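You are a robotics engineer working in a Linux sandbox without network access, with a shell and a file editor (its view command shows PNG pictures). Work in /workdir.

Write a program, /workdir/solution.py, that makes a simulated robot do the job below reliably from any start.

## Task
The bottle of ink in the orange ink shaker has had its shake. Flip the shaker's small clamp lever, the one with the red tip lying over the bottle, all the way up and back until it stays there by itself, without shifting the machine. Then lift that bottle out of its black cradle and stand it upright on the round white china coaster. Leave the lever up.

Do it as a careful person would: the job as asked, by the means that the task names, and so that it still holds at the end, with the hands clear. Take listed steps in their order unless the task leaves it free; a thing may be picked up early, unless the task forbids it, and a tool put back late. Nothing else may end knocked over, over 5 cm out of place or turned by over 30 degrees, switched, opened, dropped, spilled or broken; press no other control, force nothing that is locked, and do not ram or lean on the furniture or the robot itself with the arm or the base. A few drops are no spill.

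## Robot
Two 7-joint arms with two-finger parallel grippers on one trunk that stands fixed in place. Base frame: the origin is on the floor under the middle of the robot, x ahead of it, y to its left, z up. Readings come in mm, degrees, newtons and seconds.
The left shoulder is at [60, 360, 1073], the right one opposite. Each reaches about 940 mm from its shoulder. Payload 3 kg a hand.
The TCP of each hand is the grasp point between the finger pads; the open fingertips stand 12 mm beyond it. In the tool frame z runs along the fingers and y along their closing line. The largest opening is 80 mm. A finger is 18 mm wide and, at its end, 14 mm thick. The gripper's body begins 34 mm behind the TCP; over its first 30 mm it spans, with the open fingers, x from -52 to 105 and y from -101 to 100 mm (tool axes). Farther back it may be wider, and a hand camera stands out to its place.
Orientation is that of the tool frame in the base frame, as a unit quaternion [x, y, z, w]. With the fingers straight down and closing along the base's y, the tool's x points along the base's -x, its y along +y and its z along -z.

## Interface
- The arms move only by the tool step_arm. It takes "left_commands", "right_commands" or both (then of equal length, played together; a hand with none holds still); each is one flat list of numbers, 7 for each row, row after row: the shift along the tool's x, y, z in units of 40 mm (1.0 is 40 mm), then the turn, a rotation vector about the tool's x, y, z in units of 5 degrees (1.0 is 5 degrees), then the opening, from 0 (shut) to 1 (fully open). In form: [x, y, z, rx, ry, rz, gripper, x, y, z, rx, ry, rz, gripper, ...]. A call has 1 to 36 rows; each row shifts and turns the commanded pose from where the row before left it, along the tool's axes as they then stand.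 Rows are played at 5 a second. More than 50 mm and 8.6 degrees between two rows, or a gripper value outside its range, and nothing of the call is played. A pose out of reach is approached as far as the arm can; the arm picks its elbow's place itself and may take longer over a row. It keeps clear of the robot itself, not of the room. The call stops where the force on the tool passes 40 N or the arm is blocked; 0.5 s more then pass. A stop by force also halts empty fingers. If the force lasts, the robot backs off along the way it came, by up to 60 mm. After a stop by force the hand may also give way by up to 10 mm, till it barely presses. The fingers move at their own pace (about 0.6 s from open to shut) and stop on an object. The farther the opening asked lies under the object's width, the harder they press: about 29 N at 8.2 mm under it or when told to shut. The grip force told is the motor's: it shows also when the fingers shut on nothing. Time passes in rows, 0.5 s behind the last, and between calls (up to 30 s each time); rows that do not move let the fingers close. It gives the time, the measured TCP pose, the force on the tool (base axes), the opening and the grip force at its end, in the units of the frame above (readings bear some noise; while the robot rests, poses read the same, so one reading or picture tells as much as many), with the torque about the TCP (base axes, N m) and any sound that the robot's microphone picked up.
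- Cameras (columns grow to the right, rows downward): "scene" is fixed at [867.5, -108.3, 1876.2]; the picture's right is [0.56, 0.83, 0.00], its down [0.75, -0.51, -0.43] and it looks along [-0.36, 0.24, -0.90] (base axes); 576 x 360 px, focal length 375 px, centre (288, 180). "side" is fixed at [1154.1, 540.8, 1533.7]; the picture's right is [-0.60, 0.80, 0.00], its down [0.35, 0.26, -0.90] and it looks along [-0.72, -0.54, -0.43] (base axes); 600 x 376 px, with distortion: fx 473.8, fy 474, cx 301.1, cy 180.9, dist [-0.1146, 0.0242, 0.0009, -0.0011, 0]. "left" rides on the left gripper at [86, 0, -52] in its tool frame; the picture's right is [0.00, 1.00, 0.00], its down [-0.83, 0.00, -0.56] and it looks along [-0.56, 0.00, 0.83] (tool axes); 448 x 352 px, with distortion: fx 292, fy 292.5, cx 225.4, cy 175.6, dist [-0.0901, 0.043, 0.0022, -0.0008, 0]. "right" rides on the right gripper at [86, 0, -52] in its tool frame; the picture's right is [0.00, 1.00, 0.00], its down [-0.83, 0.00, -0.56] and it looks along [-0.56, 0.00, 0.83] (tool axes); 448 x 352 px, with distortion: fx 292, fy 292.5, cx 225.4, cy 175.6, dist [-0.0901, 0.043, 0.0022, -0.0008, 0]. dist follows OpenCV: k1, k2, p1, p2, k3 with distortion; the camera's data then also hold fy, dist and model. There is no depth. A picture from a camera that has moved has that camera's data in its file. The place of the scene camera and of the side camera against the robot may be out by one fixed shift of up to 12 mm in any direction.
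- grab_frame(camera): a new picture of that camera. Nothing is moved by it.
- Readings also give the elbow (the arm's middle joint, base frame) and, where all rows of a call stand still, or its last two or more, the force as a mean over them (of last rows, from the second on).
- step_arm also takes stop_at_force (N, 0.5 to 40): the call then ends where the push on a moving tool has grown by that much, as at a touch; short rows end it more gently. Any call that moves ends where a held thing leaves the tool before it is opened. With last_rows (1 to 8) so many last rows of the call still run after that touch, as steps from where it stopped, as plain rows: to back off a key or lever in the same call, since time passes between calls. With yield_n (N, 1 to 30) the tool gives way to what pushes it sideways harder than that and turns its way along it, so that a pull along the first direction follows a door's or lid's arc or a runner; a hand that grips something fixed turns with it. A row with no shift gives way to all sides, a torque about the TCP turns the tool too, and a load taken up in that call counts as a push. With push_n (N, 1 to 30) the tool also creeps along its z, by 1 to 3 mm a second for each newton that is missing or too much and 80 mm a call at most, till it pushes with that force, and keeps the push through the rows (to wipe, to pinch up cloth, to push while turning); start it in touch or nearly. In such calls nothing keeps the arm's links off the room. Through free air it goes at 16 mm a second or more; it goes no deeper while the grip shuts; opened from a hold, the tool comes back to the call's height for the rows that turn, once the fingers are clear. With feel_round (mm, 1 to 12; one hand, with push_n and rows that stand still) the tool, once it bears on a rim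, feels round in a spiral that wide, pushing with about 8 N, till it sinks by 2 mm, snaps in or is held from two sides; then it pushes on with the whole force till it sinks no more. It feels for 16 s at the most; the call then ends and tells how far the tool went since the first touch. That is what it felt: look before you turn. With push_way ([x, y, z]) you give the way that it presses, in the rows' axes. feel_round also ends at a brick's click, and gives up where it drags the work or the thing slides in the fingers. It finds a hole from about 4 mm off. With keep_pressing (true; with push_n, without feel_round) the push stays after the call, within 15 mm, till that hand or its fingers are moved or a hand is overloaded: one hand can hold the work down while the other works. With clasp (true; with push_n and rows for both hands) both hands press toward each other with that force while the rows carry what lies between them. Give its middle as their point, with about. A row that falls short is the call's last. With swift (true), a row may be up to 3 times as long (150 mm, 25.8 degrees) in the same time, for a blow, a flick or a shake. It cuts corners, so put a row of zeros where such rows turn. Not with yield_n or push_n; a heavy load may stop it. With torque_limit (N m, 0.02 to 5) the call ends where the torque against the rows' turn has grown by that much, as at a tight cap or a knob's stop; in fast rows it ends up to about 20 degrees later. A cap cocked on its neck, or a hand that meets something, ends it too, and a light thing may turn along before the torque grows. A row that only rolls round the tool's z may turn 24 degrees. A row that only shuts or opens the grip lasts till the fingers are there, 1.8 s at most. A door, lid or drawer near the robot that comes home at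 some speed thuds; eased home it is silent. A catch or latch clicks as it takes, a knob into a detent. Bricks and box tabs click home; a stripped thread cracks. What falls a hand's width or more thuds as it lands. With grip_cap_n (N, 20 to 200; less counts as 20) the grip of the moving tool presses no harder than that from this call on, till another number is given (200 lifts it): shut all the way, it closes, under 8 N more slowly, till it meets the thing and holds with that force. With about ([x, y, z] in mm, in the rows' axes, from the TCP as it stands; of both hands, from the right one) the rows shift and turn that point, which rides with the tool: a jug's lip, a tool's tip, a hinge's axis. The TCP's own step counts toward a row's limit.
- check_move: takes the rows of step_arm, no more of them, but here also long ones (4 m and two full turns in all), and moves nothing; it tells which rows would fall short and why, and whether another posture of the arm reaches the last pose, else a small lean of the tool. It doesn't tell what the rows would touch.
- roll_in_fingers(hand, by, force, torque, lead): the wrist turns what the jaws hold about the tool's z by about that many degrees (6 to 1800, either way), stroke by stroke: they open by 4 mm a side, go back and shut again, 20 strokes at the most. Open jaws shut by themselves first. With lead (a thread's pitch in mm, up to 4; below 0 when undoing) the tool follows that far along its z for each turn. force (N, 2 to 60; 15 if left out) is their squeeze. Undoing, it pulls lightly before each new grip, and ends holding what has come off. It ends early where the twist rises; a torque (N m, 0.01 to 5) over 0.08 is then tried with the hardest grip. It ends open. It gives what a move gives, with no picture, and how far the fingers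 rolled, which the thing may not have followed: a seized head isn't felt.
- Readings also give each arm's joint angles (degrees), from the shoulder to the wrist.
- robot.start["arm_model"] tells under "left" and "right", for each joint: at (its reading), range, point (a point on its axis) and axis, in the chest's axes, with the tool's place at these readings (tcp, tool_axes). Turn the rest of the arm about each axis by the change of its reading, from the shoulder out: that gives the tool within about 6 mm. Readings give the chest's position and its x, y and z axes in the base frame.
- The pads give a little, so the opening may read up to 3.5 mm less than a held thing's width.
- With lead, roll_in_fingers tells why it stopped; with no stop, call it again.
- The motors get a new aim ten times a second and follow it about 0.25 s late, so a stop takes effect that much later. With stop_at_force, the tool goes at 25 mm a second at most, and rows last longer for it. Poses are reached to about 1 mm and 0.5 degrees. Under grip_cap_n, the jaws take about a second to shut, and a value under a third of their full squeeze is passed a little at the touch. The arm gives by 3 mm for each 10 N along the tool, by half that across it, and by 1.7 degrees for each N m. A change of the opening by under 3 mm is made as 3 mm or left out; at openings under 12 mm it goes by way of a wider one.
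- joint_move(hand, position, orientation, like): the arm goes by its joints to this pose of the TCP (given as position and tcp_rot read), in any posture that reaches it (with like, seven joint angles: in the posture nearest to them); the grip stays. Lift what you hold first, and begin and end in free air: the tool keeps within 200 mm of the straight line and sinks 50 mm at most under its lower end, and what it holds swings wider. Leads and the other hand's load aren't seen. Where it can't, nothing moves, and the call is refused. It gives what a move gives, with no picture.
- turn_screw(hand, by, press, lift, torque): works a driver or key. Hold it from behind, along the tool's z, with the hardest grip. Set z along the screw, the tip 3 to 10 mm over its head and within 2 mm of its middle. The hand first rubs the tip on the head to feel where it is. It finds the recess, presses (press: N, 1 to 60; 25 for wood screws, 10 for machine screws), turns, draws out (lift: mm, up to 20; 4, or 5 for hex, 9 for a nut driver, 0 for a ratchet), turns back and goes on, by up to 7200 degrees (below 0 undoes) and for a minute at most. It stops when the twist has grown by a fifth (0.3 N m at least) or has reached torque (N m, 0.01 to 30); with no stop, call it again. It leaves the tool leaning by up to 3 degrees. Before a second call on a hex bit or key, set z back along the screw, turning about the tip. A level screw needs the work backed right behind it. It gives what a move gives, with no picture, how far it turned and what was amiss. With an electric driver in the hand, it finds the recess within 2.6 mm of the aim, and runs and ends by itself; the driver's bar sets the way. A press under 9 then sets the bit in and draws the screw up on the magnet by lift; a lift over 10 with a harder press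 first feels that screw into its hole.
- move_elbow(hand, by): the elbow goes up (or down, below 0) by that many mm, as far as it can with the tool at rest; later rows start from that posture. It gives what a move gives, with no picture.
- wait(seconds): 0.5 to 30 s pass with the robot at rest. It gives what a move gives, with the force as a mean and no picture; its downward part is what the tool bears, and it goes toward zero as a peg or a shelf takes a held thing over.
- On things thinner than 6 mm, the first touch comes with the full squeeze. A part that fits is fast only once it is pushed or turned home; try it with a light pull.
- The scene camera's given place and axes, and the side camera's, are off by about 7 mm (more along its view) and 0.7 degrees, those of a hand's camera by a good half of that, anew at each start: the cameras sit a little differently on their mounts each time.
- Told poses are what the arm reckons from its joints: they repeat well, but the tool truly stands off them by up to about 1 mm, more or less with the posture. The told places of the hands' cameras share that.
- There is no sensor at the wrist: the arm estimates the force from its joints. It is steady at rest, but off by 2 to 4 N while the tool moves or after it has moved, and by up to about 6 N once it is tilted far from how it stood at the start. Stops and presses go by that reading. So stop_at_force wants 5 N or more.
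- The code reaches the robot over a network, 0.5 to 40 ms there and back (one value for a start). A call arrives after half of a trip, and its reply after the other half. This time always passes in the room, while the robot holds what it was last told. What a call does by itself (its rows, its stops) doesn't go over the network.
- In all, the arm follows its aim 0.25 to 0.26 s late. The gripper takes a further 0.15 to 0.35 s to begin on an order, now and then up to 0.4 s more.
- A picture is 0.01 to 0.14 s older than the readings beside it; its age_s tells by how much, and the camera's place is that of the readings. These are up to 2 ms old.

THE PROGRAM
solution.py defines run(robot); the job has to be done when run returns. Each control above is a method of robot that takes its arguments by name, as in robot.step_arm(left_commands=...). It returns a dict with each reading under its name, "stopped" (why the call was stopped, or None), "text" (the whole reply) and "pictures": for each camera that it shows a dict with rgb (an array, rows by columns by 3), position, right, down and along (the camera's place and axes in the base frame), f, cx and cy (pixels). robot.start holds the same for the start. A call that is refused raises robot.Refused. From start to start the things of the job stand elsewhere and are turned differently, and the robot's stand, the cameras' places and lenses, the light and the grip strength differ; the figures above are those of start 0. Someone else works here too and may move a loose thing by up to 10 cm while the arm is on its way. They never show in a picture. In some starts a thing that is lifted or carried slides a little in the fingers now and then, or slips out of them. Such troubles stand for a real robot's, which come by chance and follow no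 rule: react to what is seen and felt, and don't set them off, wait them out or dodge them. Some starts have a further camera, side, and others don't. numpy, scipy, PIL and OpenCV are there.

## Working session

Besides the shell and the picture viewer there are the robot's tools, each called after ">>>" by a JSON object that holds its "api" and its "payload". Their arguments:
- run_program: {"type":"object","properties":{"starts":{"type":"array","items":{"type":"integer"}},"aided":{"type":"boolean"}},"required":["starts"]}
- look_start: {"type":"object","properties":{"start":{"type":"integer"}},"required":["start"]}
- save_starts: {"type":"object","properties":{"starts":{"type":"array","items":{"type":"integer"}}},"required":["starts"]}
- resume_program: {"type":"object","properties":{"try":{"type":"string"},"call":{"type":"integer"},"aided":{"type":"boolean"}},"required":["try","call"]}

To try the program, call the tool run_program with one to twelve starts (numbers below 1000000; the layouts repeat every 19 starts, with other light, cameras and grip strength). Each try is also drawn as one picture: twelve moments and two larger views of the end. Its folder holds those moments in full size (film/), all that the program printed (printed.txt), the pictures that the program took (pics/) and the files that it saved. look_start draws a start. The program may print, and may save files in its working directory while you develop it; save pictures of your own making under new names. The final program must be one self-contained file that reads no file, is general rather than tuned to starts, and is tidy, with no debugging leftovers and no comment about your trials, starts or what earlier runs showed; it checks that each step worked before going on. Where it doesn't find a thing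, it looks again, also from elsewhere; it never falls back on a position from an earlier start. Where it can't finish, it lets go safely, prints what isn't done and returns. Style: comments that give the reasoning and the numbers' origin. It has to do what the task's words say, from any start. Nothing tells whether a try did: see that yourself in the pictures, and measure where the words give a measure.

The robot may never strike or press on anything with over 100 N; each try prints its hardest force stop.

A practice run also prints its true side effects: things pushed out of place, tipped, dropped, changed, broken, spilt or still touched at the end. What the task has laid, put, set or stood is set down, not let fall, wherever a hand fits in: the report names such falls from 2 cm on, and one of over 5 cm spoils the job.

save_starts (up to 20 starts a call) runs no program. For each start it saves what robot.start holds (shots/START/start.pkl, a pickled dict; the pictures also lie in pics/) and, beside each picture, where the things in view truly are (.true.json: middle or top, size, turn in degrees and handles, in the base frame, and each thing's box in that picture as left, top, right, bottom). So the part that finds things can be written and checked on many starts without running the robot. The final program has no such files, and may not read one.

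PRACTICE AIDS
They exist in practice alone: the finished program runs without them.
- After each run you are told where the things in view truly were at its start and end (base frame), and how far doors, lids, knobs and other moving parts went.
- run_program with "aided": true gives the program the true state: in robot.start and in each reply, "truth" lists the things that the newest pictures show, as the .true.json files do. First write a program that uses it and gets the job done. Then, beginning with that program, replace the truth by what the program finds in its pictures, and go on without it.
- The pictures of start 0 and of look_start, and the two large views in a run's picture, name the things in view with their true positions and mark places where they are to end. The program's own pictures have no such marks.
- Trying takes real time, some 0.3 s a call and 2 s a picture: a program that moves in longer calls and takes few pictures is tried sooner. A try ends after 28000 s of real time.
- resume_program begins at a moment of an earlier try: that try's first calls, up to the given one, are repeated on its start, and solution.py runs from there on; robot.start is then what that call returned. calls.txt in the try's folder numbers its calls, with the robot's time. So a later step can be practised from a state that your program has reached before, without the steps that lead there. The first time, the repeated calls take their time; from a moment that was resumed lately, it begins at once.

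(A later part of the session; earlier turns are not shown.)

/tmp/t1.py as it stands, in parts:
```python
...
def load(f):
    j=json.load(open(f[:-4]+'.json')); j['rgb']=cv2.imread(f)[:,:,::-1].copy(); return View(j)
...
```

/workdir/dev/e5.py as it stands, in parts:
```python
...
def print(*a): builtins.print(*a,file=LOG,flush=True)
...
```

```bash
cd /workdir; ls runs/025_start41016 runs/025_start41016/film; ls runs/025_start41016/pics | tr '\n' ' ' | sed 's/[^ ]*json //g'; echo; sed -n 58,84p runs/025_start41016/calls.txt | cut -c1-170; for d in runs/02[45]_start410*; do echo -n "$d: "; grep -c "left the tool" $d/calls.txt; done | tr '\n' ' '; cat dev/sheet.py
```

```text
runs/025_start41016:
calls.txt
film
film.png
pics
printed.txt
solution.py

runs/025_start41016/film:
00_0s.png
01_6s.png
02_24s.png
03_30s.png
04_47s.png
05_58s.png
06_73s.png
07_84s.png
08_99s.png
09_106s.png
10_125s.png
11_134s.png
000_left.png 000_right.png 000_scene.png 000_side.png 001_scene.png 002_side.png 003_left.png 004_right.png 010_left.png 013_left.png 017_left.png 020_left.png 024_right.png 027_right.png 037_left.png 058_left.png 063_left.png 064_right.png 067_left.png 068_left.png 069_left.png 070_right.png 076_left.png 082_left.png 087_left.png 088_left.png 089_right.png 094_left.png 101_left.png 104_left.png 107_left.png 108_left.png 110_left.png 112_left.png 113_left.png 114_right.png 118_left.png 119_left.png 122_left.png 
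58 76.2 s grab_frame
59 76.3 s grab_frame
60 76.3 s grab_frame
61 76.4 s check_move
62 76.5 s check_move
63 76.5 s check_move
64 77.9 s step_arm
65 77.9 s grab_frame
66 79.2 s step_arm
67 82.2 s step_arm
68 84.0 s step_arm
69 86.7 s step_arm
70 86.7 s grab_frame
71 92.8 s step_arm
72 94.0 s step_arm
73 96.3 s step_arm
74 96.3 s grab_frame
75 96.3 s grab_frame
76 96.3 s grab_frame
77 96.4 s check_move
78 96.5 s check_move
79 96.5 s check_move
80 97.4 s step_arm
81 97.4 s grab_frame
82 98.8 s step_arm
83 101.7 s step_arm
84 103.3 s step_arm
runs/024_start41000: 0 runs/024_start41001: 0 runs/024_start41002: 0 runs/024_start41003: 0 runs/024_start41004: 0 runs/024_start41005: 0 runs/024_start41006: 0 runs/024_start41007: 0 runs/024_start41008: 0 runs/024_start41009: 0 runs/025_start41010: 0 runs/025_start41011: 0 runs/025_start41012: 0 runs/025_start41013: 0 runs/025_start41014: 0 runs/025_start41015: 0 runs/025_start41016: 0 runs/025_start41017: 0 runs/025_start41018: 0 runs/025_start41019: 0 import sys,cv2,numpy as np
out,cols,scale=sys.argv[1],int(sys.argv[2]),float(sys.argv[3])
ims=[]
for f in sys.argv[4:]:
    im=cv2.imread(f); im=cv2.resize(im,None,fx=scale,fy=scale,interpolation=cv2.INTER_CUBIC)
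    cv2.putText(im,'/'.join(f.split('/')[-3::2]),(5,15),0,0.45,(0,255,0),1); ims.append(im)
H=max(i.shape[0] for i in ims);W=max(i.shape[1] for i in ims)
ims=[cv2.copyMakeBorder(i,0,H-i.shape[0],0,W-i.shape[1],cv2.BORDER_CONSTANT) for i in ims]
while len(ims)%cols: ims.append(ims[0]*0)
cv2.imwrite(out,np.vstack([np.hstack(ims[i:i+cols]) for i in range(0,len(ims),cols)]))
```

View /workdir/runs/025_start41016/film.png

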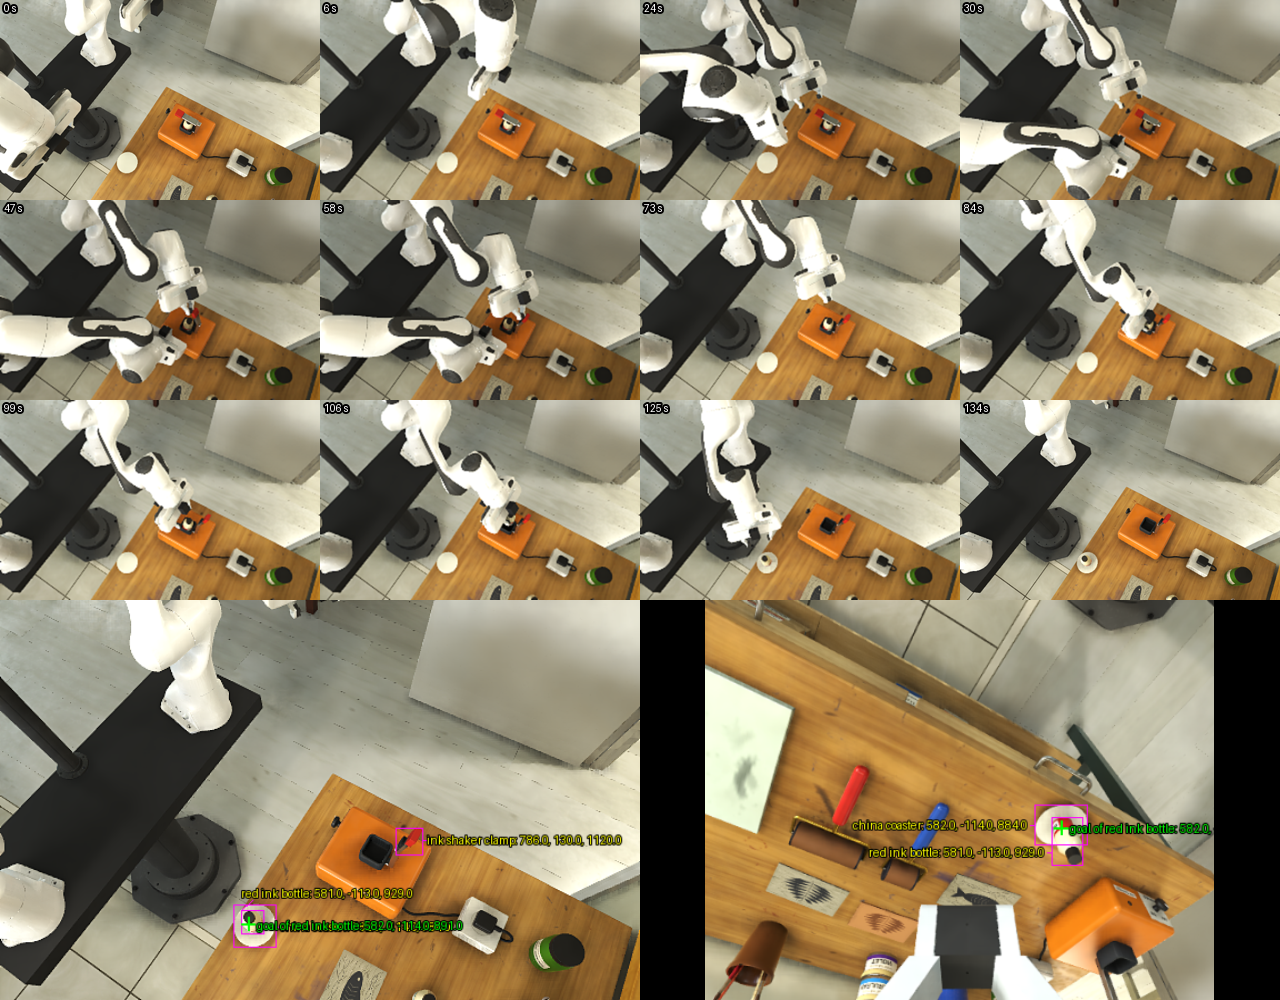

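```bash
cd /workdir; for s in 024_start41002 024_start41003 024_start41008 025_start41016 025_start41017; do echo == $s; awk '$2>68 && $2<112 {printf "%s:%s ", $2, substr($4,1,1)} END{print ""}' runs/$s/calls.txt | sed 's/[0-9.]*:c //g'; ls runs/$s/pics | grep png | tail -n +15 | sed 's/.png//' | tr '\n' ' '; echo; done; cat runs/025_start41016/pics/082_left.json | head -c 700; echo; python - <<'E'
import glob,json
for d in sorted(glob.glob('runs/02[45]_start410*')):
    out=[]
    for f in sorted(glob.glob(d+'/pics/*_left.json')+glob.glob(d+'/pics/*_right.json')):
        j=json.load(open(f)); p=j['position']; a=j['along']
        if int(f.split('/')[-1][:3])>45 and abs(a[2]+1)<0.02 and min(abs(p[1]-y) for y in (80,130,180))<8 and p[2]>1040: out.append((f.split('/')[-1][:-5],round(p[0]),round(p[2])))
    print(d[-5:],out)
E
```

```text
== 024_start41002
68.2:s 68.3:g 68.4:g 71.0:s 71.0:g 71.1:g 71.1:g 71.2:g 72.8:s 72.9:g 74.2:s 77.0:s 78.6:s 81.3:s 81.4:g 87.5:s 88.9:s 91.2:s 91.2:g 91.3:g 91.4:g 92.5:s 92.5:g 94.1:s 97.0:s 98.9:s 101.6:s 101.7:g 105.7:s 105.8:g 
035_left 051_left 056_left 057_right 060_left 061_left 062_left 063_right 068_left 075_left 080_left 081_left 082_right 087_left 094_left 098_left 101_left 102_left 104_left 106_left 107_left 108_right 112_left 113_left 117_left 
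== 024_start41003
69.4:s 69.4:g 69.5:g 72.8:s 72.8:g 72.9:g 72.9:g 72.9:g 74.5:s 74.5:g 76.1:s 78.8:s 80.4:s 82.2:s 82.9:s 84.2:s 86.6:s 86.6:g 86.6:g 86.7:g 88.5:s 88.6:g 90.1:s 92.8:s 94.1:s 96.8:s 96.9:g 104.1:s 104.1:g 110.3:s 110.3:g 110.4:g 111.7:s 111.8:g 
037_left 054_left 059_left 060_right 063_left 064_left 065_left 066_right 072_left 082_left 083_left 084_right 089_left 095_left 099_left 102_left 103_left 105_left 107_left 108_left 112_left 113_left 116_left 
== 024_start41008
70.8:s 70.8:g 70.8:g 74.1:s 74.1:g 74.1:g 74.1:g 74.2:g 74.3:g 75.8:s 78.5:s 79.6:s 82.0:s 82.8:s 84.0:s 86.4:s 86.4:g 86.4:g 86.4:g 88.2:s 88.2:g 89.8:s 92.5:s 94.5:s 97.2:s 97.2:g 102.0:s 102.0:g 108.2:s 108.2:g 108.2:g 109.8:s 109.8:g 
037_left 057_left 062_left 063_right 066_left 067_left 068_left 069_right 072_left 082_left 083_left 084_right 090_left 096_left 100_left 103_left 104_left 106_left 108_left 109_left 113_left 114_left 117_left 
== 025_start41016
72.8:s 72.8:g 72.9:g 76.2:s 76.2:g 76.2:g 76.3:g 76.3:g 77.9:s 77.9:g 79.2:s 82.2:s 84.0:s 86.7:s 86.7:g 92.8:s 94.0:s 96.3:s 96.3:g 96.3:g 96.3:g 97.4:s 97.4:g 98.8:s 101.7:s 103.3:s 106.0:s 106.0:g 111.0:s 111.1:g 
037_left 058_left 063_left 064_right 067_left 068_left 069_left 070_right 076_left 082_left 087_left 088_left 089_right 094_left 101_left 104_left 107_left 108_left 110_left 112_left 113_left 114_right 118_left 119_left 122_left 
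== 025_start41017
74.1:s 74.1:g 74.2:g 77.5:s 77.5:g 77.6:g 77.7:g 77.7:g 79.3:s 79.4:g 80.7:s 83.7:s 85.5:s 88.2:s 88.3:g 93.1:s 93.2:g 99.4:s 99.4:g 99.5:g 100.8:s 100.9:g 104.0:s 104.1:g 104.1:g 104.2:g 105.4:s 107.7:s 107.7:g 107.8:g 
037_left 058_left 063_left 064_right 067_left 068_left 069_left 070_right 076_left 082_left 086_left 089_left 090_left 092_left 094_left 095_left 096_right 100_left 101_left 105_left 
{"position": [633.1, 129.6, 1089.6], "right": [0.0038, 1.0, -0.0028], "down": [0.3511, 0.0013, 0.9364], "along": [0.9364, -0.0045, -0.3511], "f": 292.0, "cx": 225.4, "cy": 175.6, "fy": 292.5, "dist": [-0.0901, 0.043, 0.0022, -0.0008, 0], "model": "radial", "age_s": 0.121}
41000 []
41001 []
41002 []
41003 []
41004 []
41005 []
41006 []
41007 []
41008 []
41009 []
41010 []
41011 []
41012 []
41013 []
41014 []
41015 []
41016 []
41017 []
41018 []
41019 []
```

```bash
cd /workdir; python dev/sheet.py v/regrips.png 4 0.7 runs/024_start41002/pics/075_left.png runs/024_start41003/pics/082_left.png runs/024_start41008/pics/082_left.png runs/025_start41016/pics/082_left.png runs/024_start41002/pics/094_left.png runs/024_start41003/pics/095_left.png runs/024_start41008/pics/096_left.png runs/025_start41016/pics/101_left.png
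python dev/sheet.py v/ends.png 5 0.5 $(for d in runs/02[45]_start410*; do ls $d/film/11_*; done); cmp solution.py runs/025_start41019/solution.py && cmp solution.py dev/main.py && echo same
```

```text
same
```

View /workdir/v/regrips.png

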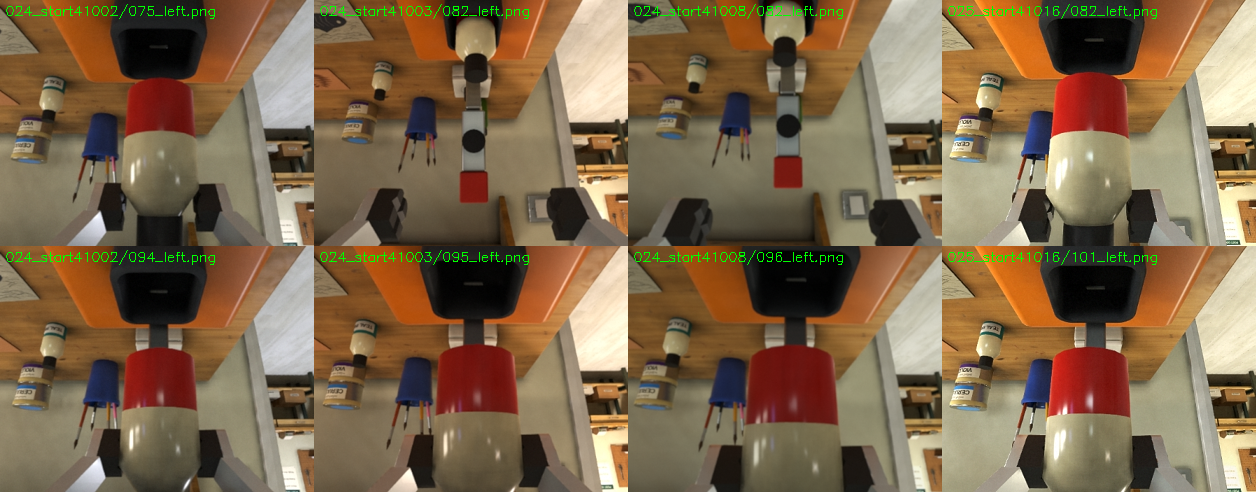

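View /workdir/v/ends.png

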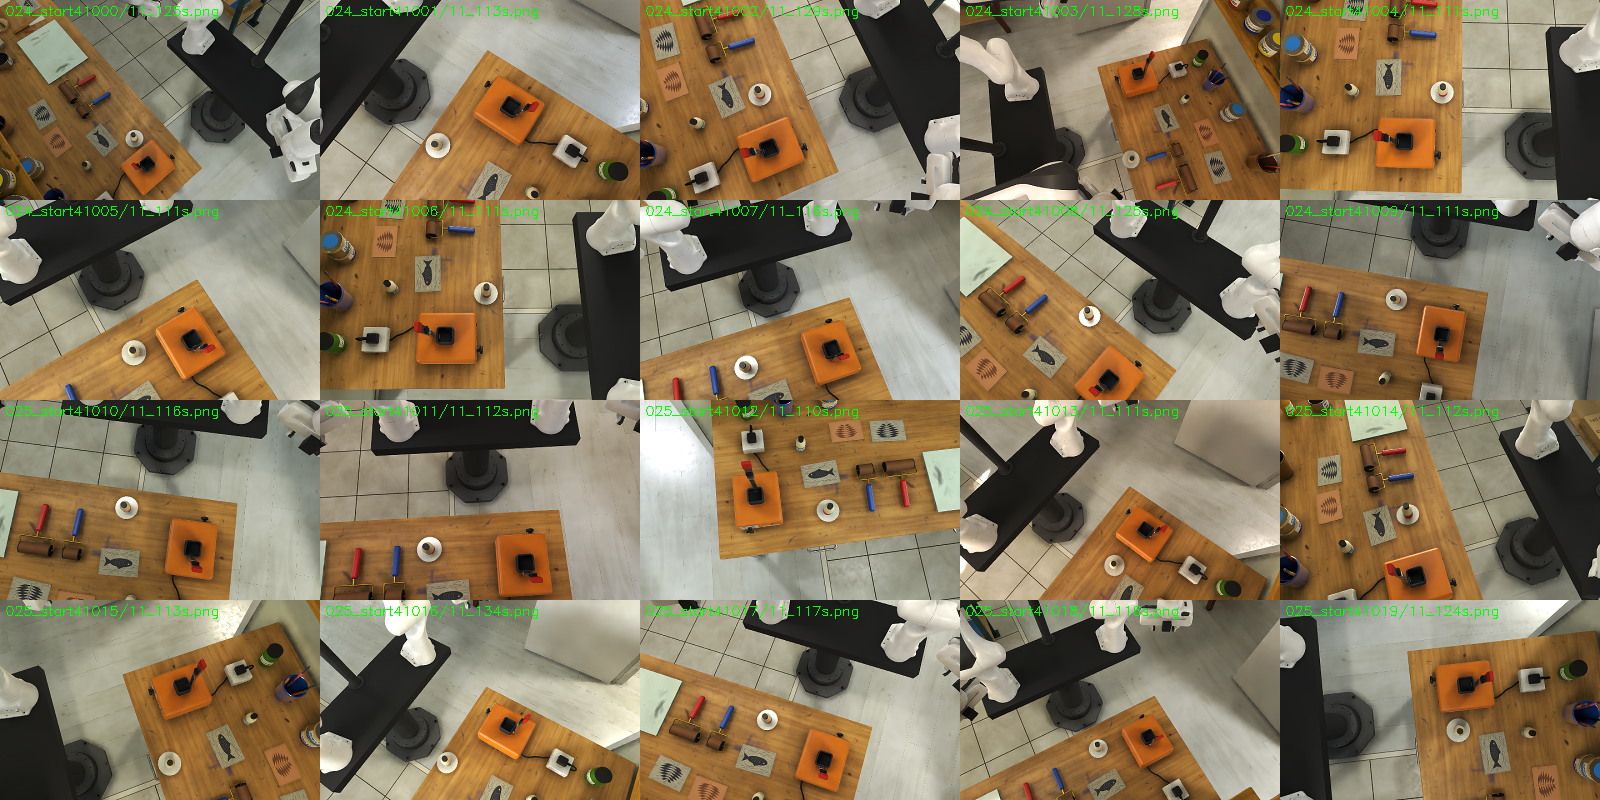

